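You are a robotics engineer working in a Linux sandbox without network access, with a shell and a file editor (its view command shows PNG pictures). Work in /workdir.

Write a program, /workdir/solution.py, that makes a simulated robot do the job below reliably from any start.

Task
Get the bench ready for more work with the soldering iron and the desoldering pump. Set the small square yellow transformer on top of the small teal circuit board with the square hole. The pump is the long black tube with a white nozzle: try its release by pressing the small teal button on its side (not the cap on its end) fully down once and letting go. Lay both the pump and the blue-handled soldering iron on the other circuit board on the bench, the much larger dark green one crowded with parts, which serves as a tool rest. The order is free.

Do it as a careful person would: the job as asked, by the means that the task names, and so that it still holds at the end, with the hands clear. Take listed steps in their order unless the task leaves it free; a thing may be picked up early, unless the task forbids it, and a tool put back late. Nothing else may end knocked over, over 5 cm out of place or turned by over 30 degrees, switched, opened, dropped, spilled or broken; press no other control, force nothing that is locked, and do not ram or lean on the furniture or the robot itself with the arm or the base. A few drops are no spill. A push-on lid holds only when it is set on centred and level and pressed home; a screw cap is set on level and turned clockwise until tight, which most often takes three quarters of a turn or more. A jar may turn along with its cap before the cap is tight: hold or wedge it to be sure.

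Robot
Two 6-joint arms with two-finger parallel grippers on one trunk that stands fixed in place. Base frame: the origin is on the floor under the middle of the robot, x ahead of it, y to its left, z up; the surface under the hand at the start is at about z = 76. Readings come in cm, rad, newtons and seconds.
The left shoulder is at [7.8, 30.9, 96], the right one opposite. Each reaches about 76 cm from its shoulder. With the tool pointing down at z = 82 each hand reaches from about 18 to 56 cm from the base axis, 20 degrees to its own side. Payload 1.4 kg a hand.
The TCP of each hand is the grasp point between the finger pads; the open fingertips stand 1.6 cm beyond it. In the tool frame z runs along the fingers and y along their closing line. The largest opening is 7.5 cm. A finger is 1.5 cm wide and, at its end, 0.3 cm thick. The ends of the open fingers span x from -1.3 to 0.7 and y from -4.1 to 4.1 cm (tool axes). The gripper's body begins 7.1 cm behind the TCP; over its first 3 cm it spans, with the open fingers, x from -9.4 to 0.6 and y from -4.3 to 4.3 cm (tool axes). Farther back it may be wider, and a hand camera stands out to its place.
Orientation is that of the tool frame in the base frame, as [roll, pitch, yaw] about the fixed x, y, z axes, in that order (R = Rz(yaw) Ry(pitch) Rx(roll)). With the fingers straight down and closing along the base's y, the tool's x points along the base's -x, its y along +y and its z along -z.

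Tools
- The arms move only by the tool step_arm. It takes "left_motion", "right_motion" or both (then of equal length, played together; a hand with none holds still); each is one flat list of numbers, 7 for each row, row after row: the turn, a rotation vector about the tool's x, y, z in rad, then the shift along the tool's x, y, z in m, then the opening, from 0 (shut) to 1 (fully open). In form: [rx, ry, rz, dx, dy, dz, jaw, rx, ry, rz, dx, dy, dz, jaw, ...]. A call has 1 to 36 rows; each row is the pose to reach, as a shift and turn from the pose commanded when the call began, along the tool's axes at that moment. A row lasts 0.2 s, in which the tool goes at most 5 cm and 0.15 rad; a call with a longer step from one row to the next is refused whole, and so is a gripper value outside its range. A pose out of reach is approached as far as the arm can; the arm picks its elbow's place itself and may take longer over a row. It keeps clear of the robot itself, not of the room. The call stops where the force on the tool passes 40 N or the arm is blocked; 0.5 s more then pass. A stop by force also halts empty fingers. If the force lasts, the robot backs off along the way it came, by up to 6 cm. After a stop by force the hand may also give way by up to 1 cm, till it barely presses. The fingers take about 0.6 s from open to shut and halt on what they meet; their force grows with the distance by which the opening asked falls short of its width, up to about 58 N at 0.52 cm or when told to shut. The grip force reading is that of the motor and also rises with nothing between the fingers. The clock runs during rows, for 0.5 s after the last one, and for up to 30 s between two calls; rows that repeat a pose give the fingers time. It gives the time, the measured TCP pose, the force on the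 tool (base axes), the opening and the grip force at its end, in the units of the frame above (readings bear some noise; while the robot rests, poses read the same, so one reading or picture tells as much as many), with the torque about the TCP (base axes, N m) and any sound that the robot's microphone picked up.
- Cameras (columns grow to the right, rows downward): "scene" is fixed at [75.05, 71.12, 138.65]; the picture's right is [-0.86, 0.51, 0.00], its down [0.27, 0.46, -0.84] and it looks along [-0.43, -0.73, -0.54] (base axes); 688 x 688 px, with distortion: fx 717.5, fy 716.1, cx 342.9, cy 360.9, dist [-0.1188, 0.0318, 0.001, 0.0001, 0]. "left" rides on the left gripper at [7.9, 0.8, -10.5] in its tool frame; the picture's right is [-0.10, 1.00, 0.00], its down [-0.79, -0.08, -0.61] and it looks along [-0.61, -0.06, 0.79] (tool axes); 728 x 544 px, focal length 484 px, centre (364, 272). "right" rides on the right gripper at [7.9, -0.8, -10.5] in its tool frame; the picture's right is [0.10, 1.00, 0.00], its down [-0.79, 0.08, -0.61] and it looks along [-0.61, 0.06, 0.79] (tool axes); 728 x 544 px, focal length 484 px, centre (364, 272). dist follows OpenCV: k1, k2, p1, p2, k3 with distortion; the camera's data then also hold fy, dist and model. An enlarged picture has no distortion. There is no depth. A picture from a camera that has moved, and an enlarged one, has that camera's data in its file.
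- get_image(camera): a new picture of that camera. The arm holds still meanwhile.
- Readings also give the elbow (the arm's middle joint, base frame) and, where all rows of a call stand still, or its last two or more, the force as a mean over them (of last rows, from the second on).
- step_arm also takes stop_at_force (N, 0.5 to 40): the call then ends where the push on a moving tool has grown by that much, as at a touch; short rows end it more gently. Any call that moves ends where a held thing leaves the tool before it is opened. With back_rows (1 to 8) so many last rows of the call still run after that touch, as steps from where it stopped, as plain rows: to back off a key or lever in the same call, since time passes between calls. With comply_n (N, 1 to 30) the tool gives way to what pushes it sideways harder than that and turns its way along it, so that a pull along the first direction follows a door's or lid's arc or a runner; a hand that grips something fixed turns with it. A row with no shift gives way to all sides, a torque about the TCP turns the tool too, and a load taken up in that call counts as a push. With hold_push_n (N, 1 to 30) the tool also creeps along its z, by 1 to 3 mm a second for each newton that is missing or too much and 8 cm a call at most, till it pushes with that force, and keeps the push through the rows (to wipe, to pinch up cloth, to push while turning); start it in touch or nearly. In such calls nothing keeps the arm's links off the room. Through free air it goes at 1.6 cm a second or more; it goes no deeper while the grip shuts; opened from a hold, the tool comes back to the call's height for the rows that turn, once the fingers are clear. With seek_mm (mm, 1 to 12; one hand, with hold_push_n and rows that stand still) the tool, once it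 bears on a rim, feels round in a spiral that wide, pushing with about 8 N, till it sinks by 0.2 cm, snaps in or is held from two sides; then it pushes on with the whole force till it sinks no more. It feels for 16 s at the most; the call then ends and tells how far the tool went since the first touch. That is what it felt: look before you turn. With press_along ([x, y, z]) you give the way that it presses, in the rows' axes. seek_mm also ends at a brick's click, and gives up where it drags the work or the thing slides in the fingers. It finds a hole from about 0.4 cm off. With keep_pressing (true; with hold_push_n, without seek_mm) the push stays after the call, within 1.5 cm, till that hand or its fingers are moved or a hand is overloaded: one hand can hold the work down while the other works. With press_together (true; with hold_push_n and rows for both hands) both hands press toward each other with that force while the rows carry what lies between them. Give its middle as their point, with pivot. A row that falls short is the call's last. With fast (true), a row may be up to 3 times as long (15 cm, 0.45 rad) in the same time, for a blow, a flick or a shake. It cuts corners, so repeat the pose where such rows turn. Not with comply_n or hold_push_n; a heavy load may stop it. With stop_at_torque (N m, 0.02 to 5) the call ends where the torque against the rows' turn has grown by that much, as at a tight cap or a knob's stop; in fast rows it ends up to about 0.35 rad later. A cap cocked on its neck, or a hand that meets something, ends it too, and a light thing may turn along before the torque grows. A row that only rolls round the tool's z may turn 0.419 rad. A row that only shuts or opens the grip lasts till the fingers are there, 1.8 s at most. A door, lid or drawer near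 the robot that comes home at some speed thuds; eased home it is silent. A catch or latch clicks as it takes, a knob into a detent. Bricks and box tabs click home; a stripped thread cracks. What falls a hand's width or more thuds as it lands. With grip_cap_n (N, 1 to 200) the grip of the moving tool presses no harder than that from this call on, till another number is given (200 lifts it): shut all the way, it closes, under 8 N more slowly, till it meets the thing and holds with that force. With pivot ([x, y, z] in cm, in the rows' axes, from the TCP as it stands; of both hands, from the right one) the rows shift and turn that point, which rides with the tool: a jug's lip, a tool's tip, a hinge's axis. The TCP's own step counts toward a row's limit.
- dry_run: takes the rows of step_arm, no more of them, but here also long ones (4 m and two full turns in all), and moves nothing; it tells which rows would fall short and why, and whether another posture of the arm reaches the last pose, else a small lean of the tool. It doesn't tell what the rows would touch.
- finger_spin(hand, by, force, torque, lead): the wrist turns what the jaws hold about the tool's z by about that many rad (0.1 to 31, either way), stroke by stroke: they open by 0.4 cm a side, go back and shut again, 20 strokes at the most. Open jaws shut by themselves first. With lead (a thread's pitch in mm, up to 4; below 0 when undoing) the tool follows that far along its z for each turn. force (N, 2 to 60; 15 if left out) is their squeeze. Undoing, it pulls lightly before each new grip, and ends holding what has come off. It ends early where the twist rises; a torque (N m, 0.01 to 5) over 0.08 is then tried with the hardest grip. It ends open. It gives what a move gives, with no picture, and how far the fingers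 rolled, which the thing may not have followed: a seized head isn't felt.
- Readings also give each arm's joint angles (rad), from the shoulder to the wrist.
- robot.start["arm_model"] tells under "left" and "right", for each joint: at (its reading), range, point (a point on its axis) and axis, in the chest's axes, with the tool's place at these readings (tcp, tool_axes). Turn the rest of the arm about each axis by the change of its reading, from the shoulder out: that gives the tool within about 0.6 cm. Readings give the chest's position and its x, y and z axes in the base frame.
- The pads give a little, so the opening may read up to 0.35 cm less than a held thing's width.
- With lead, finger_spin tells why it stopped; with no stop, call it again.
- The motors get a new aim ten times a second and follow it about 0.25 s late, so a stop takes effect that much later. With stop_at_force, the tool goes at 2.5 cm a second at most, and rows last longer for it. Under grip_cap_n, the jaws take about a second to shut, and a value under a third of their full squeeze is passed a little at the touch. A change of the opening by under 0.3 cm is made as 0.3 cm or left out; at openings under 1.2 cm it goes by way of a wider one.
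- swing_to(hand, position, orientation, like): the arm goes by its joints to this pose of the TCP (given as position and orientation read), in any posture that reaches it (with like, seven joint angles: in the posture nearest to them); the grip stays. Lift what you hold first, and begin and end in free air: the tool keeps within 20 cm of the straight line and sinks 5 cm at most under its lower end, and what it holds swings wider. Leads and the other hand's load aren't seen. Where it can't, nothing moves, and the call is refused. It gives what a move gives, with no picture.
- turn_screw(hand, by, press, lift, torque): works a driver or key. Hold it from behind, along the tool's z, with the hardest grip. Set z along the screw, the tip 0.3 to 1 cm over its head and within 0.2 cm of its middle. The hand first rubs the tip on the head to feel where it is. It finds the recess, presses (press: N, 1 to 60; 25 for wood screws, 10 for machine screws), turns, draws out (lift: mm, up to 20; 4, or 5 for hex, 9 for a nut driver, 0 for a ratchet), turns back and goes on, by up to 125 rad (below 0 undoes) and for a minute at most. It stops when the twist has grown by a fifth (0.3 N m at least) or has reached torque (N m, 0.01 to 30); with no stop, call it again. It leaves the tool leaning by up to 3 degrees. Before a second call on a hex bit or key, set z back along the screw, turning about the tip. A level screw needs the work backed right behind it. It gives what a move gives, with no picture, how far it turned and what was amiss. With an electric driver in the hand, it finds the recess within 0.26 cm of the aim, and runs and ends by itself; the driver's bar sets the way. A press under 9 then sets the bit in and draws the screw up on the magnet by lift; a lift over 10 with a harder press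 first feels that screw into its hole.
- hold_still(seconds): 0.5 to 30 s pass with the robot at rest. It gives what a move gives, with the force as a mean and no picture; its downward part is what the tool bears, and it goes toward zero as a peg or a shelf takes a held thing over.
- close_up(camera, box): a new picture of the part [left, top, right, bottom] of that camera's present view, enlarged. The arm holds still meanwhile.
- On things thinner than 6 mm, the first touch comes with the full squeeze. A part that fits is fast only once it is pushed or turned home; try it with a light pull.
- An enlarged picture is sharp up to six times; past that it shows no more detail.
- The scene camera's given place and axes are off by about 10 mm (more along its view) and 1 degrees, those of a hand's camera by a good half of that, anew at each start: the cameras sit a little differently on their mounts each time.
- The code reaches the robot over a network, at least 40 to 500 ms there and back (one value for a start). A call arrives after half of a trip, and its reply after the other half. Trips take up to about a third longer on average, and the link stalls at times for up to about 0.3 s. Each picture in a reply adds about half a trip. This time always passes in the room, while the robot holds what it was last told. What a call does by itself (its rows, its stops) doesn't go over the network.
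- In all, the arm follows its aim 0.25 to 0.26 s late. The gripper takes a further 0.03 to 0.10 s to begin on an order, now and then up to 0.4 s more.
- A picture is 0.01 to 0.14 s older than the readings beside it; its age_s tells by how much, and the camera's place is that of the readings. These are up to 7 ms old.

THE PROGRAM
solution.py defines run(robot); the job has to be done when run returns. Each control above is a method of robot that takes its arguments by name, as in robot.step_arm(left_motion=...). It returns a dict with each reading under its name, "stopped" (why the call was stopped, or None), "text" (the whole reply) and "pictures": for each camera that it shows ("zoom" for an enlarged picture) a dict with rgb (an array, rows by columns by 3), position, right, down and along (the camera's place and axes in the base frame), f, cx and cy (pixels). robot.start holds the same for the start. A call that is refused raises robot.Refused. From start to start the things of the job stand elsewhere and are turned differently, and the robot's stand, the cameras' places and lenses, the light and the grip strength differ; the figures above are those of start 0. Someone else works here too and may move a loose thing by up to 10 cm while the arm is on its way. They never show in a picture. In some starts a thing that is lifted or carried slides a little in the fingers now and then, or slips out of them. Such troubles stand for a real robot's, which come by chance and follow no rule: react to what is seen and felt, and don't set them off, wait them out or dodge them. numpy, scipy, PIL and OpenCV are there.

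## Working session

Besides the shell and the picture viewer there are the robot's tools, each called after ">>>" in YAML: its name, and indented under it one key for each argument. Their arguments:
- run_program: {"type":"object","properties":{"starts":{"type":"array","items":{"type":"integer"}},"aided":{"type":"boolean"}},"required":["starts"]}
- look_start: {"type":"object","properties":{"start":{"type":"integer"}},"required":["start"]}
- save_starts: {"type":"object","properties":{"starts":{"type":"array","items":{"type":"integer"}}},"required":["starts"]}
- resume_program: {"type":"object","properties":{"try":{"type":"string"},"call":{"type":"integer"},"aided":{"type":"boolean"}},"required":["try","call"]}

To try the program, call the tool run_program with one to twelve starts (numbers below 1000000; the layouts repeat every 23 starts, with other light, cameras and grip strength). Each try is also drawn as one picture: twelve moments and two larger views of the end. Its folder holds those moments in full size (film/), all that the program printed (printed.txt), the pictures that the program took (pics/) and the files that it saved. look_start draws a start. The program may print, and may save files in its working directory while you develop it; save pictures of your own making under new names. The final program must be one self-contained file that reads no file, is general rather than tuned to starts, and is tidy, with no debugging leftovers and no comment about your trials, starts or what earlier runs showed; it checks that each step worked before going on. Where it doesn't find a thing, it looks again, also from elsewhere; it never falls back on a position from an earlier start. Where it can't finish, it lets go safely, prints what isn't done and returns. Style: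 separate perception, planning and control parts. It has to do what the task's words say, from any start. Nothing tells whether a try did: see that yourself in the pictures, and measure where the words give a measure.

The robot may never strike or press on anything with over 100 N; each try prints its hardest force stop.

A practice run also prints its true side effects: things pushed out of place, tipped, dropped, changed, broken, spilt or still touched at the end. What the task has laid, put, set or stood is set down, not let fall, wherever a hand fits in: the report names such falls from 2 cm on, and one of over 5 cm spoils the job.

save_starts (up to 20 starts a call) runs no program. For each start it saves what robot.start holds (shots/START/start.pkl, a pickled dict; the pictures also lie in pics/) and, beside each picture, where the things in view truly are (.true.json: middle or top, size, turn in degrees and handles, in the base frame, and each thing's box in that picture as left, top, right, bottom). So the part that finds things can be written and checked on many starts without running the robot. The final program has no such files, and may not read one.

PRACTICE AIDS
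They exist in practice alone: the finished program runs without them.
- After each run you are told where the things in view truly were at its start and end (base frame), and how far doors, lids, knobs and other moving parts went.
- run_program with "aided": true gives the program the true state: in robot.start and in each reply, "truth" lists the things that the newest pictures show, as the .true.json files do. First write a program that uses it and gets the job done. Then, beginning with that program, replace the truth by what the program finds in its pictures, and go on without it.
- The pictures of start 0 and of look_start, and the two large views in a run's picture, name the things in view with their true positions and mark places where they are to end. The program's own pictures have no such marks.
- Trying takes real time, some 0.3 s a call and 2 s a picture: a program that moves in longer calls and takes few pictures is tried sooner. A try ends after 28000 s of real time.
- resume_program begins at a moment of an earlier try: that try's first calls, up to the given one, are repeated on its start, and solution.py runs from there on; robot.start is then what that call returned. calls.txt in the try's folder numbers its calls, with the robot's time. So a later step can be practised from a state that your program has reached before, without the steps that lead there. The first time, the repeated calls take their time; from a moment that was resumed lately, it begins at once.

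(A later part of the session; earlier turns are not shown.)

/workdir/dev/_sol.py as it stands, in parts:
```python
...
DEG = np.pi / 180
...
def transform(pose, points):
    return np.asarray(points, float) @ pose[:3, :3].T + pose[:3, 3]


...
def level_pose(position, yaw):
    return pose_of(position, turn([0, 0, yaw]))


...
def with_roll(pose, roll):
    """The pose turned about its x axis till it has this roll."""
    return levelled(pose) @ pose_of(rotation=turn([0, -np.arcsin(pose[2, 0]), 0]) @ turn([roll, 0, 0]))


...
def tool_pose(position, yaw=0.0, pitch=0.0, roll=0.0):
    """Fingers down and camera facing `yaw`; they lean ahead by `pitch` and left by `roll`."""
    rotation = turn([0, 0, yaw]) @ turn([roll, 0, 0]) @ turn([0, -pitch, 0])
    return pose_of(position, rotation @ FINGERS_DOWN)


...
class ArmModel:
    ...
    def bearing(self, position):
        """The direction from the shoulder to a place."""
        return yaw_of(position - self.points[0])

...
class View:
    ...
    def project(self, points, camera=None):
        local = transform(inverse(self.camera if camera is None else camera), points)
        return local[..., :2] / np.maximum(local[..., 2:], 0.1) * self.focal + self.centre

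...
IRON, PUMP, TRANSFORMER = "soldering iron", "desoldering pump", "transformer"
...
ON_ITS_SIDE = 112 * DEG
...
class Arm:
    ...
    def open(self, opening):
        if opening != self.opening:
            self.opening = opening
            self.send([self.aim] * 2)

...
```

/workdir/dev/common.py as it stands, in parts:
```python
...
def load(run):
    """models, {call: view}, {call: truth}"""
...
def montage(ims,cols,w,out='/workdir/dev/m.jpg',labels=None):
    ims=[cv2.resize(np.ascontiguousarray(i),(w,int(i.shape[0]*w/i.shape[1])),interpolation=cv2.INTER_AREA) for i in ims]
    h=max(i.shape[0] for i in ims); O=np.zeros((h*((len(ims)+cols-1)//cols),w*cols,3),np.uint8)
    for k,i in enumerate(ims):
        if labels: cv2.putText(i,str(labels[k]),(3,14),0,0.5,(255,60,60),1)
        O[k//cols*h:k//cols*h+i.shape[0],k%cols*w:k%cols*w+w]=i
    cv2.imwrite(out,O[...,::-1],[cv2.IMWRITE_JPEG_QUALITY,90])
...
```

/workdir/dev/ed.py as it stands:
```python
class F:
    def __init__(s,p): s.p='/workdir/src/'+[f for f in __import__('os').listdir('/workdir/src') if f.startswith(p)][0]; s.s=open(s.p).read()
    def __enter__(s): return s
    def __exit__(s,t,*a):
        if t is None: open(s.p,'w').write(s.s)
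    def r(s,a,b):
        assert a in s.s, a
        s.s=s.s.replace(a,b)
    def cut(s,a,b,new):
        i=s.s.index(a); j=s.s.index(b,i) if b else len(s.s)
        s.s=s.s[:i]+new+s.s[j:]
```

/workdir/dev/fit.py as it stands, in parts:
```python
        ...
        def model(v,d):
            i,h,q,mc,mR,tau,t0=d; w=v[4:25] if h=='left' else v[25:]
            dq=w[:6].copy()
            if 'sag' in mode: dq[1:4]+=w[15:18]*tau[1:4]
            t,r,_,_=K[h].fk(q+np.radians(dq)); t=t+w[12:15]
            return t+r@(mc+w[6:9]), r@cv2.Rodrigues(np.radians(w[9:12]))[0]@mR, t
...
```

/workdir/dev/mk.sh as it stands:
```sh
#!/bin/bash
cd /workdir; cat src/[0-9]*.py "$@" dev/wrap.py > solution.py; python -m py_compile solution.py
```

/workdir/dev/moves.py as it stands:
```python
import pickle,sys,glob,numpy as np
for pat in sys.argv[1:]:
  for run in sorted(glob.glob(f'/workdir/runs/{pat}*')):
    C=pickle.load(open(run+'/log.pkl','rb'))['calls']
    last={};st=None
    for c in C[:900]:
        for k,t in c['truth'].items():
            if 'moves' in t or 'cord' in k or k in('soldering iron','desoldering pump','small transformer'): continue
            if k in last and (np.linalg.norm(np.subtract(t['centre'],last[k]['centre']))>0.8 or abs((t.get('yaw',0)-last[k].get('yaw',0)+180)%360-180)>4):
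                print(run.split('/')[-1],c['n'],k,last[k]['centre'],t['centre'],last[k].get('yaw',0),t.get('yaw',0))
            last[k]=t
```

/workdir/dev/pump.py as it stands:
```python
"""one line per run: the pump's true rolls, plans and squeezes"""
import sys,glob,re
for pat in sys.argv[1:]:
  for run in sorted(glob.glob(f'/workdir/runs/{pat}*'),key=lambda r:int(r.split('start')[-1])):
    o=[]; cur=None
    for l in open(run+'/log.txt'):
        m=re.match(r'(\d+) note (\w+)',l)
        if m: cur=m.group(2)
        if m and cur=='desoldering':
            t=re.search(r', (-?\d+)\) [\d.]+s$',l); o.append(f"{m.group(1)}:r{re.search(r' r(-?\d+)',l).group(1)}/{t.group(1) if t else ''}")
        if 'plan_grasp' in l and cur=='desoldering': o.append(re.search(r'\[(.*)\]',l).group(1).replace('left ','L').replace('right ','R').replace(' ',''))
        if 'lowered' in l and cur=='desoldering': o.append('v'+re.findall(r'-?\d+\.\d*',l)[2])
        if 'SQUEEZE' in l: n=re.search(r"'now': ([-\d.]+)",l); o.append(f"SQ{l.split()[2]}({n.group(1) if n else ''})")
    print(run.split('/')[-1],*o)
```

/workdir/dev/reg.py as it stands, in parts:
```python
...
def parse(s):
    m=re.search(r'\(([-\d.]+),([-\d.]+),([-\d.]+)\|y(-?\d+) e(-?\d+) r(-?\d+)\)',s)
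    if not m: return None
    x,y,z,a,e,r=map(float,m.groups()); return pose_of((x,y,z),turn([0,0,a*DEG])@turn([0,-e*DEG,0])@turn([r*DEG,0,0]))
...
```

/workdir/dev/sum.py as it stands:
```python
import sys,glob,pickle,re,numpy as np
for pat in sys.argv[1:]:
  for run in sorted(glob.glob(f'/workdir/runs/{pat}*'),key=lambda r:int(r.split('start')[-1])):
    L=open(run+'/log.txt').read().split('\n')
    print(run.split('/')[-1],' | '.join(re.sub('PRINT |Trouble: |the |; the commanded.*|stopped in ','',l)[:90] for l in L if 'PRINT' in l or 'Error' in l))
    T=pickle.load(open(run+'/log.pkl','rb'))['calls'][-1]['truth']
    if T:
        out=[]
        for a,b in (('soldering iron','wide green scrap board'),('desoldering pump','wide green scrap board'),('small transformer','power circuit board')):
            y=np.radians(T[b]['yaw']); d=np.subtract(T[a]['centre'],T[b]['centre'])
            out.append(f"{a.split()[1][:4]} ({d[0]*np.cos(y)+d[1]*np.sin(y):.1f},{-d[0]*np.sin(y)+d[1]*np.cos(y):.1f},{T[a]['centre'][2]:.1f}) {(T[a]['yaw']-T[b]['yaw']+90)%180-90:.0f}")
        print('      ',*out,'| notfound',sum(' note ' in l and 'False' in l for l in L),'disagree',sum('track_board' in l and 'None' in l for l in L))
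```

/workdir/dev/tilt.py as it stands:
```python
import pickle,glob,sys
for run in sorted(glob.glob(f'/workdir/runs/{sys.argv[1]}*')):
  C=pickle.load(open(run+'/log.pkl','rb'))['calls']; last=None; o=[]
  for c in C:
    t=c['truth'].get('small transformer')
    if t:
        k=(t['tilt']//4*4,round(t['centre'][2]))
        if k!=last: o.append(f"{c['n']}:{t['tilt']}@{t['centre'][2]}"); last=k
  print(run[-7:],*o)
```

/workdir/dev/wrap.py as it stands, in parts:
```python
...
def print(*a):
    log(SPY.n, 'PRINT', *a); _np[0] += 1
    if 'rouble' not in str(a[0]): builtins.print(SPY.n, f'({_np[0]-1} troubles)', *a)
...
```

```bash
cd /workdir/dev; cat top.py; cat py; cat common.py | head -60; ls ../runs/014_start25 | head; grep -n "note teal" ../runs/014_start25/log.txt
```

```text
from common import *
def top(s,sc=6,x0=27,x1=92,y0=-42,y1=38):
    st=pickle.load(open(f'/workdir/shots/{s}/start.pkl','rb')); out=None
    X,Y=np.meshgrid(np.arange(x1,x0,-1/sc),np.arange(y1,y0,-1/sc),indexing='ij')
    for cam in ('left','right','scene'):
        p=st['pictures'][cam]
        P=np.stack([X,Y,0*X+76.4],-1)-p['position']; L=P@np.array([p['right'],p['down'],p['along']]).T
        u,v=L[...,0]/L[...,2],L[...,1]/L[...,2]; r2=u*u+v*v; d=p.get('dist',[0]*5); k=1+d[0]*r2+d[1]*r2*r2
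        mx=(u*k*p['f']+p['cx']).astype(np.float32); my=(v*k*p.get('fy',p['f'])+p['cy']).astype(np.float32); mx[(L[...,2]<1)|(r2>1.2)]=-9
        im=cv2.remap(np.ascontiguousarray(p['rgb']),mx,my,cv2.INTER_LINEAR)
        out=im if cam=='scene' else out
    return (255*(out/255.)**0.6).astype(np.uint8)
S=list(map(int,sys.argv[1:]))
montage([top(s) for s in S],4,400,labels=S)
#!/bin/bash
cd /workdir/dev; OMP_NUM_THREADS=1 OPENBLAS_NUM_THREADS=1 PYTHONPATH=.:$PYTHONPATH python "$@"
import glob,pickle,sys,time,os
_src=''.join(open(f).read() for f in sorted(glob.glob('/workdir/src/[0-9]*.py')))
open('/workdir/dev/_sol.py','w').write(_src)
from _sol import *
import _sol
np.set_printoptions(precision=2, suppress=True, linewidth=200)
def load_old(run,cal=True):
    st=pickle.load(open(run+'/start.pkl','rb')); L=[l for l in pickle.load(open(run+'/log.pkl','rb')) if l['cam']!='scene']
    M={h:ArmModel(st,h) for h in HANDS}
    if cal:
        for h,v in pickle.load(open(run+'/cal.pkl','rb')).items(): M[h].offsets,M[h].softness,M[h].base_shift,M[h].mount_error=v
    V=[View(l['pic'],l['cam'],M[l['cam']],np.array(l['state'][l['cam']+'_joint angles'])[ArmModel.JOINTS],l['state'][l['cam']+'_width']) for l in L]
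    T={}
    for l in L: T.update({x['name']:x for x in l['truth']})
    return M,V,T
NAMES={IRON:'soldering iron',PUMP:'desoldering pump',TRANSFORMER:'small transformer',GREEN_BOARD:'wide green scrap board',TEAL_BOARD:'power circuit board'}
SC=[]
_bo=_sol.best_of
def _best(c,l):
    SC[:]=sorted([round(float(x[0]),2) for x in c])[::-1][:3]; return _bo(c,l)
_sol.best_of=_best
def err(name,p,T):
    t=T[NAMES[name]]
    return np.r_[p[:3,3]-t['centre'],wrap(yaw_of(p[:3,0])-t['yaw']*DEG,np.pi if name in(GREEN_BOARD,TRANSFORMER) else 2*np.pi)/DEG]
def load(run):
    """models, {call: view}, {call: truth}"""
    if not run.startswith('/'): run='/workdir/runs/'+run
    if os.path.exists(run+'/cal.pkl'):
        M,V,T=load_old(run); return M,dict(enumerate(V)),{i:T for i in range(len(V))}
    D=pickle.load(open(run+'/log.pkl','rb'))
    M={h:ArmModel(D['start'],h) for h in HANDS}
    for h,v in D['cal'].items(): M[h].offsets,M[h].softness,M[h].base_shift,M[h].mount_error=v
    V={};T={}
    for c in D['calls']:
        T[c['n']]=c['truth']
        if 'cam' in c:
            h=c['cam']; f=f"{run}/v{c['n']:03d}.jpg"
            if not os.path.exists(f) or c["n"]>900: continue
            V[c['n']]=View(dict(c['pic'],rgb=cv2.imread(f)[...,::-1]),h,M[h],np.array(c['state'][h+'_joint angles'])[ArmModel.JOINTS],c['state'][h+'_width'])
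    return M,V,T
def montage(ims,cols,w,out='/workdir/dev/m.jpg',labels=None):
    ims=[cv2.resize(np.ascontiguousarray(i),(w,int(i.shape[0]*w/i.shape[1])),interpolation=cv2.INTER_AREA) for i in ims]
    h=max(i.shape[0] for i in ims); O=np.zeros((h*((len(ims)+cols-1)//cols),w*cols,3),np.uint8)
    for k,i in enumerate(ims):
        if labels: cv2.putText(i,str(labels[k]),(3,14),0,0.5,(255,60,60),1)
        O[k//cols*h:k//cols*h+i.shape[0],k%cols*w:k%cols*w+w]=i
    cv2.imwrite(out,O[...,::-1],[cv2.IMWRITE_JPEG_QUALITY,90])
def find(name,S,floor=76.1):
    return BoardMap(name,S).find() if name in SURFACE else find_thing(name,S,floor)
import json
def layout(s):
    st=pickle.load(open(f'/workdir/shots/{s}/start.pkl','rb')); T={}
    for k in (s,s+23,s-23):
        for f in glob.glob(f'/workdir/shots/{k}/pics/*.true.json'):
            for t in json.load(open(f))['things']: T.setdefault(t['name'],t)
    P={n:level_pose(T[k]['centre'],T[k]['yaw']*DEG) for n,k in NAMES.items() if k in T}
    z=-np.array(T['pump release button']['axis']); x=P[PUMP][:3,0]; y=unit(np.cross(z,x)); P[PUMP][:3,:3]=np.c_[x,y,np.cross(x,y)]
    return {h:ArmModel(st,h) for h in HANDS},P
def show(t): return f'({t[0,3]:.0f},{t[1,3]:.0f},{t[2,3]:.1f}|'+','.join(f'{a:.0f}' for a in tool_angles(t)/DEG)+')'
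def showg(g): return f'G({g.along:.1f},{g.facing/DEG:.0f},{g.pitch/DEG:.0f},{g.roll/DEG:.0f})'
calls.txt
film
film.png
log.pkl
log.txt
printed.txt
solution.py
v005.jpg
v007.jpg
v009.jpg
61:39 note teal board True (27.20,12.60,76.85|y-96 e0 r0) [0.71] ('true', [27.1, 12.5, 76.9], -94.0) 1.7s
441:241 note teal board True (27.20,12.60,76.85|y-94 e0 r0) [0.73] ('true', [27.1, 12.5, 76.9], -94.0) 0.9s
514:279 note teal board True (27.20,12.60,76.85|y-94 e0 r0) [0.6] ('true', [27.1, 12.5, 76.9], -94.0) 1.2s
581:317 note teal board True (27.20,12.60,76.85|y-94 e0 r0) [0.61] ('true', [27.1, 12.5, 76.9], -94.0) 1.2s
```

```bash
cd /workdir/dev; cat > e10.py <<'E'
from common import *
ims=[];lab=[]
for run,ns in (('014_start25',(237,239,241,313,315,317)),):
    M,V,T=load(run)
    for n in V:
        if any(abs(n-k)<1 for k in ns):
            v=V[n]; t=T[n]['power circuit board']; B=level_pose(t['centre'],t['yaw']*DEG)
            X,Y=np.meshgrid(np.arange(-8,8,1/28),np.arange(7,-7,-1/28))
            P=transform(B,np.stack([X,Y,0*X+0.8],-1)); px=v.project(P).astype(np.float32)
            im=cv2.remap(v.rgb,px[...,0],px[...,1],cv2.INTER_CUBIC)
            for x in range(-6,7,2):
                for y in range(-6,7,2): cv2.circle(im,(int((x+8)*28),int((7-y)*28)),2,(255,0,0),-1)
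            ims.append(im); lab.append(n)
print(lab); print(T[n]['power circuit board'],T[n]['small transformer'])
montage(ims,3,448,labels=lab)
E
./py e10.py
```

```text
[237, 239, 241, 313, 315, 317]
{'name': 'power circuit board', 'centre': [27.1, 12.5, 76.9], 'size': [11.5, 10.0, 1.7], 'yaw': -94.0, 'tilt': 0, 'foot_top_z': [76.0, 77.7]} {'name': 'small transformer', 'centre': [25.6, 11.5, 78.3], 'size': [4.5, 2.9, 1.3], 'yaw': 131.0, 'tilt': 4, 'foot_top_z': [77.6, 79.1]}
```

View /workdir/dev/m.jpg

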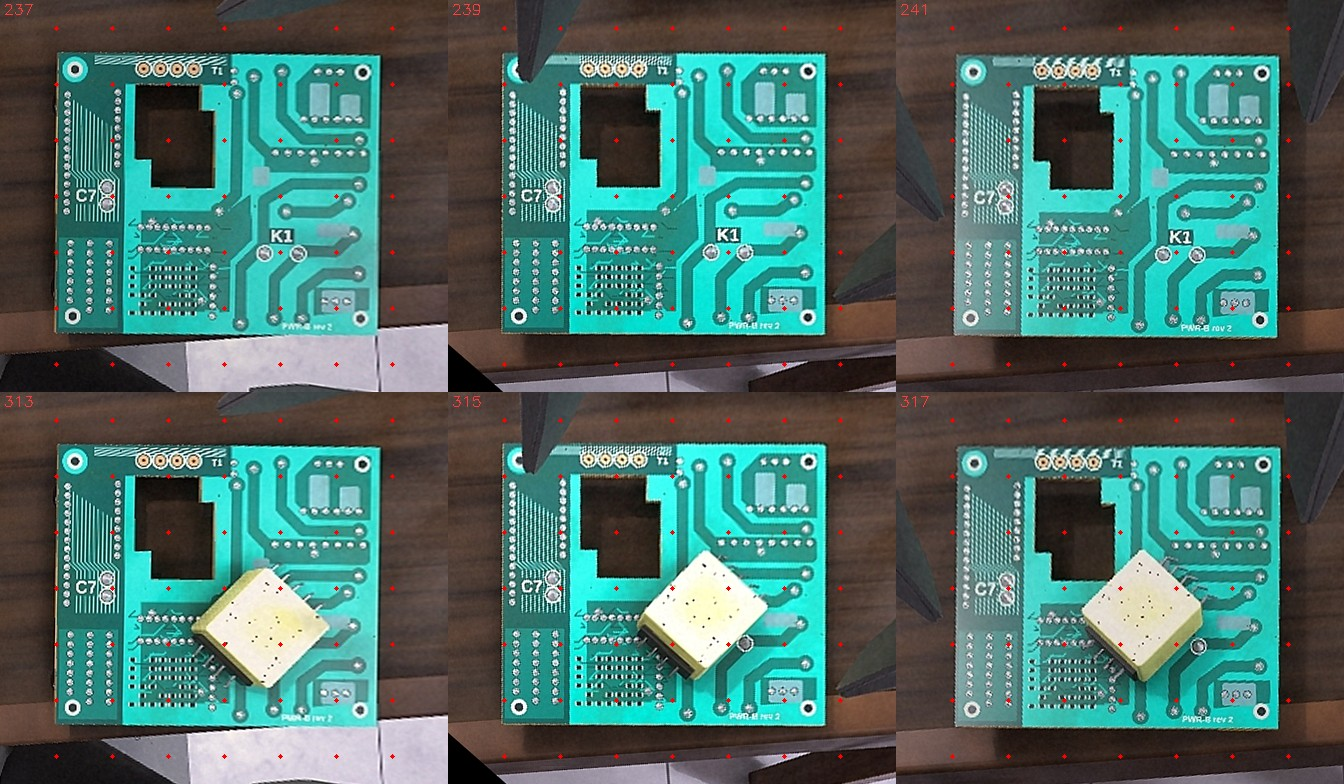

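```bash
cd /workdir; awk 'length>120{print FILENAME":"FNR": "$0}' src/*.py; sed -n 235,240p src/30_find.py; cat src/[0-9]*.py > /tmp/all.py; python - <<'E'
import ast,re,collections
s=open('/tmp/all.py').read(); t=ast.parse(s)
names=collections.Counter(re.findall(r'[A-Za-z_]\w*',s))
for n in ast.walk(t):
    if isinstance(n,(ast.FunctionDef,ast.ClassDef)) and names[n.name]<2: print('unused def',n.name)
    if isinstance(n,ast.alias) and names[n.asname or n.name]<2: print('unused import',n.name)
    if isinstance(n,ast.Attribute) and isinstance(n.ctx,ast.Store) and not any(isinstance(m,ast.Attribute) and m.attr==n.attr and isinstance(m.ctx,ast.Load) for m in ast.walk(t)): print('unused attr',n.attr)
loads={n.id for n in ast.walk(t) if isinstance(n,ast.Name) and isinstance(n.ctx,ast.Load)}|{n.attr for n in ast.walk(t) if isinstance(n,ast.Attribute)}
for n in ast.walk(t):
    if isinstance(n,ast.Name) and isinstance(n.ctx,ast.Store) and n.id not in loads and n.id!='_': print('unused name',n.id)
for f in ast.walk(t):
    if isinstance(f,ast.FunctionDef):
        L={n.id for n in ast.walk(f) if isinstance(n,ast.Name) and isinstance(n.ctx,ast.Load)}
        for n in ast.walk(f):
            if isinstance(n,ast.Name) and isinstance(n.ctx,ast.Store) and n.id not in L and n.id!='_': print('unused local',f.name,n.id)
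            if isinstance(n,ast.arg) and n.arg not in L and n.arg!='self': print('unused arg',f.name,n.arg)
E
```

```text
src/30_find.py:229:         pose = min(pose, with_roll(pose, -ON_ITS_SIDE), with_roll(pose, ON_ITS_SIDE), key=partial(button_exposure, sights))
src/30_find.py:353: FINDERS = {IRON: (guess_iron, fit_iron), PUMP: (guess_pump, fit_pump), TRANSFORMER: (guess_transformer, fit_transformer)}
src/40_plan.py:133:             pose = tool_pose(target, model.bearing(target) + turned, lean * np.cos(turned), -lean * np.sin(turned)) @ ahead
    around = min(share(sights, "ground", transform(tube, side), 0.2) for side in np.split(strip(-8, 7, 1.9), 2))
    views = sum(sight.view.shows(transform(pose, TUBE)).mean() for sight in sights)
    doubt = 3 * ground + 0.7 * guard + max(0, 0.2 - around) + 0.4 * max(0, wanted - views)
    oddness = max(0, abs(pose[2, 0]) - 0.07) + 0.1 * (pose[2, 2] < -0.8)
    return marked + 0.6 * black - doubt - oddness - 0.2, pose

unused name FINGER_REACH
```

```bash
cd /workdir/dev; cat > /tmp/e.py <<'E'
from ed import F
with F('10') as f:
    f.cut('The hand cameras first','"""\nimport heapq','''The hand cameras first calibrate the arms against the bench top. Then the iron is laid on the
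green board. The pump is rolled onto its side, its release is squeezed down once between the
fingers, and it is laid beside the iron. The transformer is set on the teal board. Every step is
looked at again before the next one. Lengths are in cm, angles in rad, poses are 4 x 4 matrices.
''')
    f.r('FINGER_REACH = 1.6\n','')
with F('30') as f:
    f.r('''        pose = min(pose, with_roll(pose, -ON_ITS_SIDE), with_roll(pose, ON_ITS_SIDE), key=partial(button_exposure, sights))
''','''        rolled = [with_roll(pose, way * ON_ITS_SIDE) for way in (-1, 1)]
        pose = min(pose, *rolled, key=partial(button_exposure, sights))
''')
    f.r('PUMP: (guess_pump, fit_pump), TRANSFORMER','PUMP: (guess_pump, fit_pump),\n           TRANSFORMER')
with F('40') as f:
    f.r('''            pose = tool_pose(target, model.bearing(target) + turned, lean * np.cos(turned), -lean * np.sin(turned)) @ ahead
''','''            pitch, roll = lean * np.cos(turned), -lean * np.sin(turned)
            pose = tool_pose(target, model.bearing(target) + turned, pitch, roll) @ ahead
''')
    f.r('TRANSFORMER_SPOT = np.array([1.2, -1.2, 0.0])','# A flat part of the teal board, clear of its hole and its raised solder joints.\nTRANSFORMER_SPOT = np.array([2.0, 0.6, 0.0])')
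E
./py /tmp/e.py && ./mk.sh; rm -rf ../runs/*/pics; df -h /workdir | tail -1; free -m
```

```text
/dev/vda        252G  4.1G   78G   6% /
               total        used        free      shared  buff/cache   available
Mem:            3984         356        3065          13         794        3627
Swap:              0           0           0
```

>>> run_program:
  starts: [35,36,37,38,40,41,42,43]
  aided: true

```text
start 35: the program ran to its end; ended at 726 s after 354 calls; force stops 0; side effects: none; picture: runs/016_start35/film.png
truly, at the start (base frame, cm): small transformer middle [37.8, 18.9, 76.6], turned 24.0 degrees; power circuit board middle [39.3, 0.9, 76.9], turned -149.0 degrees; pump release button middle [52.7, 15.1, 78.1], slid to -0.0 (shut 0.0, open 0.2); desoldering pump middle [53.3, 12.2, 77.1], turned -90.0 degrees; wide green scrap board middle [46.0, -28.6, 76.8], turned -143.0 degrees; soldering iron middle [60.8, -6.1, 77.1], turned 168.0 degrees; pump plunger middle [53.3, 19.9, 77.1], slid to -0.0 (shut 0.0, open 4.0); large screwdriver middle [81.0, 28.5, 77.1], turned -15.0 degrees; iron temperature wheel middle [66.7, -7.6, 77.6], turned to 25.0 degrees (shut -125.0, open 125.0); soldering iron cord middle [77.3, 7.5, 76.7]
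truly, at the end (base frame, cm): small transformer middle [37.8, -0.3, 78.2], turned -59.0 degrees; power circuit board middle [39.3, 0.9, 76.9], turned -149.0 degrees; pump release button middle [45.8, -23.7, 77.8], slid to -0.0 (shut 0.0, open 0.2); desoldering pump middle [44.0, -26.2, 78.0], turned -145.0 degrees; wide green scrap board middle [46.2, -28.6, 76.8], turned -143.0 degrees; soldering iron middle [47.0, -30.8, 78.2], turned -142.0 degrees; iron temperature wheel middle [51.9, -27.3, 78.2], turned to 25.0 degrees (shut -125.0, open 125.0)
truly, parts that move: pump release button slides from 0 (shut) to 2 (open) mm: -0 at the start, -0 to 2 on the way, -0 at the end; pump plunger slides from 0 (shut) to 40 (open) mm: -0 at the start, -0 to -0 on the way, -0 at the end; iron temperature wheel turns from -125 (shut) to 125 (open) degrees: 25 at the start, 25 to 25 on the way, 25 at the end; nipper handle turns from 0 (shut) to 30 (open) degrees: 29.8 at the start, 29.8 to 29.8 on the way, 29.8 at the end; bench outlet switch turns from -12 (shut) to 12 (open) degrees: -12 at the start, -12 to -12 on the way, -12 at the end
354 (0 troubles) The job is done.

start 36: the program ran to its end; ended at 821 s after 418 calls; force stops 0; side effects: none; picture: runs/016_start36/film.png
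truly, at the start (base frame, cm): small transformer middle [34.9, 26.1, 76.6], turned 0.0 degrees; power circuit board middle [32.8, 4.6, 76.9], turned -163.0 degrees; pump release button middle [44.7, 19.1, 78.1], slid to -0.0 (shut 0.0, open 0.2); desoldering pump middle [44.7, 16.1, 77.1], turned -101.0 degrees; wide green scrap board middle [35.8, -17.3, 76.8], turned 108.0 degrees; soldering iron middle [56.4, -0.3, 77.1], turned 11.0 degrees; iron temperature wheel middle [50.6, -1.7, 77.7], turned to 25.0 degrees (shut -125.0, open 125.0); pump plunger middle [46.3, 23.7, 77.1], slid to -0.0 (shut 0.0, open 4.0); soldering iron cord middle [63.9, 8.7, 76.7]
truly, at the end (base frame, cm): small transformer middle [30.7, 3.5, 78.2], turned -72.0 degrees; power circuit board middle [32.8, 4.6, 76.9], turned -163.0 degrees; desoldering pump middle [31.2, -19.4, 78.1], turned 104.0 degrees; wide green scrap board middle [35.8, -17.3, 76.8], turned 108.0 degrees; soldering iron middle [38.2, -16.5, 78.4], turned -71.0 degrees; pump plunger middle [33.0, -26.8, 77.5], slid to -0.0 (shut 0.0, open 4.0); iron temperature wheel middle [36.1, -10.8, 78.6], turned to 25.0 degrees (shut -125.0, open 125.0); white solvent dish middle [64.0, -29.0, 77.7], turned -90.0 degrees
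truly, parts that move: pump release button slides from 0 (shut) to 2 (open) mm: -0 at the start, -0 to 2 on the way, -0 at the end; iron temperature wheel turns from -125 (shut) to 125 (open) degrees: 25 at the start, 25 to 25 on the way, 25 at the end; pump plunger slides from 0 (shut) to 40 (open) mm: -0 at the start, -0 to -0 on the way, -0 at the end; nipper handle turns from 0 (shut) to 30 (open) degrees: 29.8 at the start, 29.8 to 29.8 on the way, 29.8 at the end; bench outlet switch turns from -12 (shut) to 12 (open) degrees: -12 at the start, -12 to -12 on the way, -12 at the end
418 (1 troubles) The job is done.

start 37: the program ran to its end; ended at 614 s after 313 calls; force stops 0; side effects: none; picture: runs/016_start37/film.png
truly, at the start (base frame, cm): small transformer middle [25.1, 17.3, 76.6], turned -21.0 degrees; power circuit board middle [27.8, -8.3, 76.9], turned 92.0 degrees; pump release button middle [36.6, 12.6, 78.1], slid to -0.0 (shut 0.0, open 0.2); desoldering pump middle [37.5, 9.8, 77.1], turned -83.0 degrees; wide green scrap board middle [34.2, -35.9, 76.8], turned 36.0 degrees; soldering iron middle [47.0, 0.1, 77.1], turned 92.0 degrees; pump plunger middle [36.6, 17.4, 77.1], slid to -0.0 (shut 0.0, open 4.0); iron temperature wheel middle [47.0, -5.9, 77.6], turned to 25.0 degrees (shut -125.0, open 125.0); soldering iron cord middle [62.8, -0.1, 76.7]; white solvent dish middle [59.0, -39.0, 77.7], turned -90.0 degrees
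truly, at the end (base frame, cm): small transformer middle [27.6, -5.8, 78.2], turned -89.0 degrees; power circuit board middle [27.8, -8.3, 76.9], turned 92.0 degrees; pump release button middle [33.9, -31.2, 78.0], slid to -0.0 (shut 0.0, open 0.2); desoldering pump middle [32.5, -34.0, 78.1], turned -137.0 degrees; wide green scrap board middle [34.2, -35.9, 76.8], turned 36.0 degrees; soldering iron middle [36.3, -37.7, 77.8], turned 41.0 degrees; iron temperature wheel middle [31.7, -41.4, 78.8], turned to 25.0 degrees (shut -125.0, open 125.0); pump plunger middle [38.2, -28.8, 78.8], slid to -0.0 (shut 0.0, open 4.0); soldering iron cord middle [54.4, -27.1, 77.3]; white solvent dish middle [59.0, -39.0, 77.7], turned -90.0 degrees; large screwdriver middle [71.0, 23.5, 77.1], turned -15.0 degrees
truly, parts that move: pump release button slides from 0 (shut) to 2 (open) mm: -0 at the start, -0 to 2 on the way, -0 at the end; pump plunger slides from 0 (shut) to 40 (open) mm: -0 at the start, -0 to -0 on the way, -0 at the end; iron temperature wheel turns from -125 (shut) to 125 (open) degrees: 25 at the start, 25 to 25 on the way, 25 at the end; nipper handle turns from 0 (shut) to 30 (open) degrees: 29.8 at the start, 29.8 to 29.8 on the way, 29.8 at the end; tweezer leaf turns from 0 (shut) to 3 (open) degrees: 3.2 at the start, 3.2 to 3.2 on the way, 3.2 at the end; bench outlet switch turns from -12 (shut) to 12 (open) degrees: -12 at the start, -12 to -12 on the way, -12 at the end
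313 (0 troubles) The job is done.

start 38: the program ran to its end; ended at 497 s after 267 calls; force stops 0; side effects: none; picture: runs/016_start38/film.png
truly, at the start (base frame, cm): small transformer middle [38.1, 14.3, 76.6], turned 163.0 degrees; power circuit board middle [32.9, -5.9, 76.9], turned -60.0 degrees; pump release button middle [49.5, 14.3, 78.1], slid to -0.0 (shut 0.0, open 0.2); desoldering pump middle [49.3, 11.3, 77.1], turned -104.0 degrees; wide green scrap board middle [36.7, -29.1, 76.8], turned -91.0 degrees; soldering iron middle [54.8, -5.9, 77.1], turned 6.0 degrees; iron temperature wheel middle [48.8, -6.7, 77.7], turned to 25.0 degrees (shut -125.0, open 125.0); pump plunger middle [51.2, 18.8, 77.1], slid to -0.0 (shut 0.0, open 4.0); white solvent dish middle [64.0, -34.0, 77.7], turned -90.0 degrees; soldering iron cord middle [62.2, 3.0, 76.8]; steel parts dish middle [72.0, -23.0, 77.0], turned -90.0 degrees
truly, at the end (base frame, cm): small transformer middle [34.2, -7.5, 78.2], turned -149.0 degrees; power circuit board middle [32.9, -5.9, 76.9], turned -60.0 degrees; pump release button middle [34.8, -25.4, 77.9], slid to -0.0 (shut 0.0, open 0.2); desoldering pump middle [33.6, -28.3, 78.1], turned -93.0 degrees; wide green scrap board middle [36.7, -29.1, 76.8], turned -91.0 degrees; soldering iron middle [38.8, -28.6, 78.2], turned -89.0 degrees; pump plunger middle [34.0, -20.6, 78.8], slid to -0.0 (shut 0.0, open 4.0); iron temperature wheel middle [38.4, -22.5, 78.3], turned to 25.0 degrees (shut -125.0, open 125.0); white solvent dish middle [64.0, -34.0, 77.7], turned -90.0 degrees
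truly, parts that move: pump release button slides from 0 (shut) to 2 (open) mm: -0 at the start, -0 to 2 on the way, -0 at the end; iron temperature wheel turns from -125 (shut) to 125 (open) degrees: 25 at the start, 25 to 25 on the way, 25 at the end; pump plunger slides from 0 (shut) to 40 (open) mm: -0 at the start, -0 to -0 on the way, -0 at the end; nipper handle turns from 0 (shut) to 30 (open) degrees: 29.8 at the start, 29.8 to 29.8 on the way, 29.8 at the end; bench outlet switch turns from -12 (shut) to 12 (open) degrees: -12 at the start, -12 to -12 on the way, -12 at the end
267 (0 troubles) The job is done.

start 40: the program ran to its end; ended at 592 s after 309 calls; force stops 0; side effects: none; picture: runs/016_start40/film.png
truly, at the start (base frame, cm): small transformer middle [38.7, 13.9, 76.6], turned -109.0 degrees; power circuit board middle [32.8, -5.1, 76.9], turned 135.0 degrees; pump release button middle [46.4, 10.6, 78.1], slid to -0.0 (shut 0.0, open 0.2); desoldering pump middle [47.2, 7.7, 77.1], turned -85.0 degrees; wide green scrap board middle [37.0, -30.3, 76.8], turned -71.0 degrees; soldering iron middle [63.8, -12.0, 77.1], turned -164.0 degrees; pump plunger middle [46.5, 15.4, 77.1], slid to -0.0 (shut 0.0, open 4.0); white solvent dish middle [64.0, -39.0, 77.7], turned -90.0 degrees; iron temperature wheel middle [69.7, -10.5, 77.6], turned to 25.0 degrees (shut -125.0, open 125.0); large screwdriver middle [76.0, 23.5, 77.1], turned -15.0 degrees; steel parts dish middle [72.0, -28.0, 77.0], turned -90.0 degrees
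truly, at the end (base frame, cm): small transformer middle [31.3, -4.1, 78.2], turned -135.0 degrees; power circuit board middle [32.8, -5.1, 76.9], turned 135.0 degrees; pump release button middle [34.6, -34.2, 77.3], slid to -0.0 (shut 0.0, open 0.2); desoldering pump middle [33.4, -31.4, 78.1], turned 94.0 degrees; wide green scrap board middle [37.0, -30.3, 76.8], turned -71.0 degrees; soldering iron middle [39.6, -29.8, 78.4], turned -93.0 degrees; pump plunger middle [34.0, -39.1, 77.6], slid to -0.0 (shut 0.0, open 4.0); iron temperature wheel middle [40.1, -23.8, 79.0], turned to 25.0 degrees (shut -125.0, open 125.0); white solvent dish middle [64.0, -39.0, 77.7], turned -90.0 degrees; large screwdriver middle [76.0, 23.5, 77.1], turned -15.0 degrees
truly, parts that move: pump release button slides from 0 (shut) to 2 (open) mm: -0 at the start, -0 to 2 on the way, -0 at the end; pump plunger slides from 0 (shut) to 40 (open) mm: -0 at the start, -0 to -0 on the way, -0 at the end; iron temperature wheel turns from -125 (shut) to 125 (open) degrees: 25 at the start, 25 to 25 on the way, 25 at the end; nipper handle turns from 0 (shut) to 30 (open) degrees: 29.8 at the start, 29.8 to 29.8 on the way, 29.8 at the end; bench outlet switch turns from -12 (shut) to 12 (open) degrees: -12 at the start, -12 to -12 on the way, -12 at the end
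309 (0 troubles) The job is done.

start 41: the program ran to its end; ended at 1196 s after 602 calls; force stops 0; side effects: none; picture: runs/016_start41/film.png
truly, at the start (base frame, cm): small transformer middle [36.8, 12.9, 76.6], turned 25.0 degrees; power circuit board middle [37.1, -7.1, 76.9], turned 128.0 degrees; pump release button middle [50.7, 11.0, 78.1], slid to -0.0 (shut 0.0, open 0.2); desoldering pump middle [52.5, 8.6, 77.1], turned -65.0 degrees; wide green scrap board middle [51.5, -31.5, 76.8], turned -78.0 degrees; soldering iron middle [61.9, -7.3, 77.3], turned 174.0 degrees; pump plunger middle [49.2, 15.6, 77.1], slid to -0.0 (shut 0.0, open 4.0); iron temperature wheel middle [67.8, -8.0, 78.2], turned to 25.0 degrees (shut -125.0, open 125.0); white solvent dish middle [69.0, -34.0, 77.7], turned -90.0 degrees; soldering iron cord middle [72.3, -1.9, 76.9]
truly, at the end (base frame, cm): small transformer middle [35.4, -5.6, 78.2], turned 39.0 degrees; power circuit board middle [37.1, -7.1, 76.9], turned 128.0 degrees; pump release button middle [46.2, -33.6, 76.9], slid to -0.0 (shut 0.0, open 0.2); desoldering pump middle [47.9, -36.1, 77.9], turned -68.0 degrees; wide green scrap board middle [50.9, -34.4, 76.8], turned -81.0 degrees; soldering iron middle [53.7, -34.6, 77.6], turned -64.0 degrees; pump plunger middle [45.0, -28.9, 77.8], slid to -0.0 (shut 0.0, open 4.0); iron temperature wheel middle [51.6, -28.9, 77.8], turned to 25.0 degrees (shut -125.0, open 125.0)
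truly, parts that move: pump release button slides from 0 (shut) to 2 (open) mm: -0 at the start, -0 to 2 on the way, -0 at the end; pump plunger slides from 0 (shut) to 40 (open) mm: -0 at the start, -0 to -0 on the way, -0 at the end; iron temperature wheel turns from -125 (shut) to 125 (open) degrees: 25 at the start, 25 to 25 on the way, 25 at the end; nipper handle turns from 0 (shut) to 30 (open) degrees: 29.8 at the start, 29.8 to 29.8 on the way, 29.8 at the end; bench outlet switch turns from -12 (shut) to 12 (open) degrees: -12 at the start, -12 to -12 on the way, -12 at the end
602 (4 troubles) The job is done.

start 42: the program ran to its end; ended at 831 s after 396 calls; force stops 0; side effects: none; picture: runs/016_start42/film.png
truly, at the start (base frame, cm): small transformer middle [29.3, 20.1, 76.6], turned 90.0 degrees; power circuit board middle [26.6, -1.1, 76.9], turned 171.0 degrees; pump release button middle [36.2, 13.8, 78.1], slid to -0.0 (shut 0.0, open 0.2); desoldering pump middle [36.9, 10.9, 77.1], turned -87.0 degrees; wide green scrap board middle [41.9, -29.5, 76.8], turned 72.0 degrees; soldering iron middle [42.7, 1.7, 77.1], turned 99.0 degrees; pump plunger middle [36.5, 18.6, 77.1], slid to -0.0 (shut 0.0, open 4.0); iron temperature wheel middle [43.4, -4.3, 77.6], turned to 25.0 degrees (shut -125.0, open 125.0); soldering iron cord middle [61.3, 2.4, 76.7]; large screwdriver middle [71.0, 28.5, 77.1], turned -15.0 degrees
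truly, at the end (base frame, cm): small transformer middle [24.3, -1.4, 78.2], turned 82.0 degrees; power circuit board middle [26.6, -1.1, 76.9], turned 171.0 degrees; desoldering pump middle [38.5, -28.5, 78.6], turned -109.0 degrees; wide green scrap board middle [41.9, -29.5, 76.8], turned 72.0 degrees; soldering iron middle [44.5, -30.4, 78.2], turned -102.0 degrees; pump plunger middle [41.0, -21.2, 78.1], slid to -0.0 (shut 0.0, open 4.0); iron temperature wheel middle [46.2, -24.6, 78.5], turned to 25.0 degrees (shut -125.0, open 125.0); white solvent dish middle [59.0, -34.0, 77.7], turned -90.0 degrees; large screwdriver middle [71.0, 28.5, 77.1], turned -15.0 degrees
truly, parts that move: pump release button slides from 0 (shut) to 2 (open) mm: -0 at the start, -0 to 2 on the way, -0 at the end; pump plunger slides from 0 (shut) to 40 (open) mm: -0 at the start, -0 to -0 on the way, -0 at the end; iron temperature wheel turns from -125 (shut) to 125 (open) degrees: 25 at the start, 25 to 25 on the way, 25 at the end; nipper handle turns from 0 (shut) to 30 (open) degrees: 29.8 at the start, 29.8 to 29.8 on the way, 29.8 at the end; tweezer leaf turns from 0 (shut) to 3 (open) degrees: 3.2 at the start, 3.2 to 3.2 on the way, 3.2 at the end; bench outlet switch turns from -12 (shut) to 12 (open) degrees: -12 at the start, -12 to -12 on the way, -12 at the end
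396 (0 troubles) The job is done.

start 43: the program ran to its end; ended at 732 s after 398 calls; force stops 0; side effects: none; picture: runs/016_start43/film.png
truly, at the start (base frame, cm): small transformer middle [40.1, 27.0, 76.6], turned -155.0 degrees; power circuit board middle [32.1, 6.7, 76.9], turned -48.0 degrees; pump release button middle [51.0, 26.3, 78.1], slid to -0.0 (shut 0.0, open 0.2); desoldering pump middle [51.4, 23.4, 77.1], turned -94.0 degrees; wide green scrap board middle [45.6, -21.4, 76.8], turned -87.0 degrees; soldering iron middle [57.3, -0.5, 77.1], turned -179.0 degrees; pump plunger middle [51.8, 31.1, 77.1], slid to -0.0 (shut 0.0, open 4.0); iron temperature wheel middle [63.3, -0.6, 77.6], turned to 25.0 degrees (shut -125.0, open 125.0); white solvent dish middle [64.0, -29.0, 77.7], turned -90.0 degrees; steel parts dish middle [72.0, -18.0, 77.0], turned -90.0 degrees
truly, at the end (base frame, cm): small transformer middle [33.8, 5.8, 78.2], turned -138.0 degrees; power circuit board middle [32.1, 6.7, 76.9], turned -48.0 degrees; desoldering pump middle [42.5, -21.9, 78.0], turned -89.0 degrees; wide green scrap board middle [45.6, -21.4, 76.8], turned -87.0 degrees; soldering iron middle [47.8, -20.9, 78.3], turned -89.0 degrees; pump plunger middle [42.3, -14.2, 78.7], slid to -0.0 (shut 0.0, open 4.0); iron temperature wheel middle [47.6, -14.9, 78.5], turned to 25.0 degrees (shut -125.0, open 125.0); white solvent dish middle [64.0, -29.0, 77.7], turned -90.0 degrees; large screwdriver middle [76.0, 33.5, 77.1], turned -15.0 degrees
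truly, parts that move: pump release button slides from 0 (shut) to 2 (open) mm: -0 at the start, -0 to 2 on the way, -0 at the end; pump plunger slides from 0 (shut) to 40 (open) mm: -0 at the start, -0 to -0 on the way, -0 at the end; iron temperature wheel turns from -125 (shut) to 125 (open) degrees: 25 at the start, 25 to 25 on the way, 25 at the end; nipper handle turns from 0 (shut) to 30 (open) degrees: 29.8 at the start, 29.8 to 29.8 on the way, 29.8 at the end; bench outlet switch turns from -12 (shut) to 12 (open) degrees: -12 at the start, -12 to -12 on the way, -12 at the end
398 (1 troubles) The job is done.
```

```bash
cd /workdir/dev; rm -rf ../runs/*/pics; ./py sum.py 016; ./py pump.py 016; ./py moves.py 016; ./py tilt.py 016
```

```text
016_start35 354 The job is done.
       iron (0.7,2.2,78.2) 1 pump (0.3,-3.2,78.0) -2 tran (1.9,0.3,78.2) -90 | notfound 0 disagree 0
016_start36 202 right arm stopped: row 7 (right hand): held thing left tool | 418 The job is done.
       iron (0.0,-2.5,78.4) 1 pump (-0.6,5.0,78.1) -4 tran (2.3,0.4,78.2) -89 | notfound 0 disagree 1
016_start37 313 The job is done.
       iron (0.6,-2.7,77.8) 5 pump (-0.3,2.5,78.1) 7 tran (2.5,0.1,78.2) -1 | notfound 0 disagree 0
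016_start38 267 The job is done.
       iron (-0.5,2.1,78.2) 2 pump (-0.7,-3.1,78.1) -2 tran (2.0,0.3,78.2) -89 | notfound 0 disagree 0
016_start40 309 The job is done.
       iron (0.4,2.6,78.4) -22 pump (-0.1,-3.8,78.1) -15 tran (1.8,0.4,78.2) -90 | notfound 0 disagree 0
016_start41 86 nothing bears soldering iron | 132 right arm stopped: row 7 (right hand): held thing left tool | 164 green board is no longer where it was seen | 437 something keeps right hand from its place | 602 The job is done.
       iron (0.6,2.7,77.6) 17 pump (1.2,-3.2,77.9) 13 tran (2.2,0.4,78.2) -89 | notfound 1 disagree 2
016_start42 396 The job is done.
       iron (-0.1,-2.8,78.2) 6 pump (-0.1,3.5,78.6) -1 tran (2.2,0.7,78.2) -89 | notfound 0 disagree 0
016_start43 246 right arm stopped: row 7 (right hand): held thing left tool | 398 The job is done.
       iron (-0.4,2.2,78.3) -2 pump (0.3,-3.1,78.0) -2 tran (1.8,0.7,78.2) -90 | notfound 0 disagree 0
016_start35 39:r31/29 45:r31/29 110:r30/29 3.50LG(1.0,180,-15,5) v-0.28 v-0.83 153:r1/-1 0.28RG(1.0,180,15,20) v-0.02 v-0.75 194:r56/59 0.70LG(-2.9,0,10,-15) v0.06 SQ2.3(0.2) 226:r108/120 2.48RG(1.0,180,5,-15) v-0.39 v-0.49 265:r73/111 339:r73/111
016_start36 39:r32/29 45:r32/29 107:r33/29 1.50LG(1.0,0,0,-10) v-0.17 v-0.75 149:r131/77 0.22RG(1.0,180,5,-20) v-0.4 185:r25/30 0.16RG(1.0,180,0,20) v-0.02 221:r-9/-9 0.30LG(1.0,180,0,-20) v-0.26 v-0.73 261:r-61/-61 0.66LG(-2.9,180,10,-15) v-0.51 SQ2.28(0.2) 292:r-123/-132 0.74LG(1.0,180,20,0) v-0.32 v-0.6 331:r112/150 404:r112/150
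016_start37 39:r31/30 45:r28/30 110:r28/30 0.36LG(1.0,0,5,-20) v-0.09 v-0.8 152:r76/89 0.41LG(-2.9,0,0,-5) v-0.1 SQ2.29(0.2) 183:r101/121 0.27RG(1.0,180,15,0) v-0.38 v-0.78 224:r72/109 295:r79/109
016_start38 39:r31/30 45:r31/30 105:r-112/-121 1.76LG(-2.9,0,0,0) v-0.31 SQ2.21(0.2) 138:r-128/-121 1.62RG(1.0,180,35,-5) v-0.59 v-1.05 178:r-90/-114 249:r-102/-114
016_start40 39:r29/30 45:r28/30 106:r27/30 1.04LG(1.0,0,20,-15) v-0.74 v-1.02 149:r54/59 0.91LG(-2.9,0,20,-15) v-0.03 SQ2.28(0.2) 181:r103/119 0.87RG(1.0,180,15,0) v-0.88 v-0.95 223:r112/125 296:r112/125
016_start41 39:r28/30 45:r28/30 243:r-115/-121 249:r-112/-121 1.33LG(-2.9,0,30,-10) v0.09 SQ2.33(0.2) 280:r-119/-119 6.93RG(1.0,0,-10,25) 1.01LG(1.0,0,20,5) v-0.22 v-0.76 320:r-112/-119 0.79RG(1.0,180,20,-5) v-0.31 v-0.04 359:r-125/-137 506:r115/121 512:r98/121 0.25RG(1.0,0,15,0) v-0.38 v-0.97 553:r116/150 589:r119/150
016_start42 39:r30/29 45:r28/29 110:r29/29 0.34LG(1.0,0,0,-20) v-0.13 v-0.62 150:r133/89 0.03RG(1.0,180,0,-20) v-0.26 186:r-0/-1 0.30LG(1.0,180,0,-20) v-0.2 v-0.67 228:r-63/-65 0.35LG(-2.9,180,5,-15) v-0.05 SQ2.31(0.2) 261:r-118/-120 0.17RG(1.0,180,5,0) v-0.17 v-0.9 303:r-112/-120 378:r-112/-120
016_start43 39:r30/29 45:r32/29 108:r33/29 1.66LG(1.0,0,10,-10) v-0.17 v-0.66 150:r51/55 1.27LG(1.0,0,25,-15) v-0.17 v-0.89 192:r77/89 0.39LG(-2.9,0,0,-5) v0.13 SQ2.28(0.2) 226:r101/121 0.47RG(1.0,180,20,0) v-0.57 265:r100/121 0.27RG(1.0,180,15,0) v-0.31 v-1.35 308:r72/118 384:r82/118
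016_start41 163 wide green scrap board [51.5, -31.5, 76.8] [50.6, -33.7, 76.8] -78.0 -82.0
016_start41 336 wide green scrap board [50.5, -33.7, 76.8] [50.8, -34.6, 76.8] -83.0 -81.0
start35 3:0@76.6 289:0@79.6 292:1@78.9 294:1@78.2
start36 3:0@76.6 356:0@79.8 357:1@79.2 359:1@78.4
start37 3:0@76.6 247:0@79.8 250:1@78.7 251:1@78.3
start38 3:0@76.6 201:0@79.6 202:1@79.2 205:0@78.2
start40 3:0@76.6 248:1@79.1 251:1@78.4
start41 3:0@76.6 383:1@79.1 384:4@79.1 386:4@78.4 387:3@78.3
start42 3:0@76.6 329:0@80.1 332:1@78.8 333:1@78.2
start43 3:0@76.6 333:1@79.7 336:0@79.2 338:0@78.4
```

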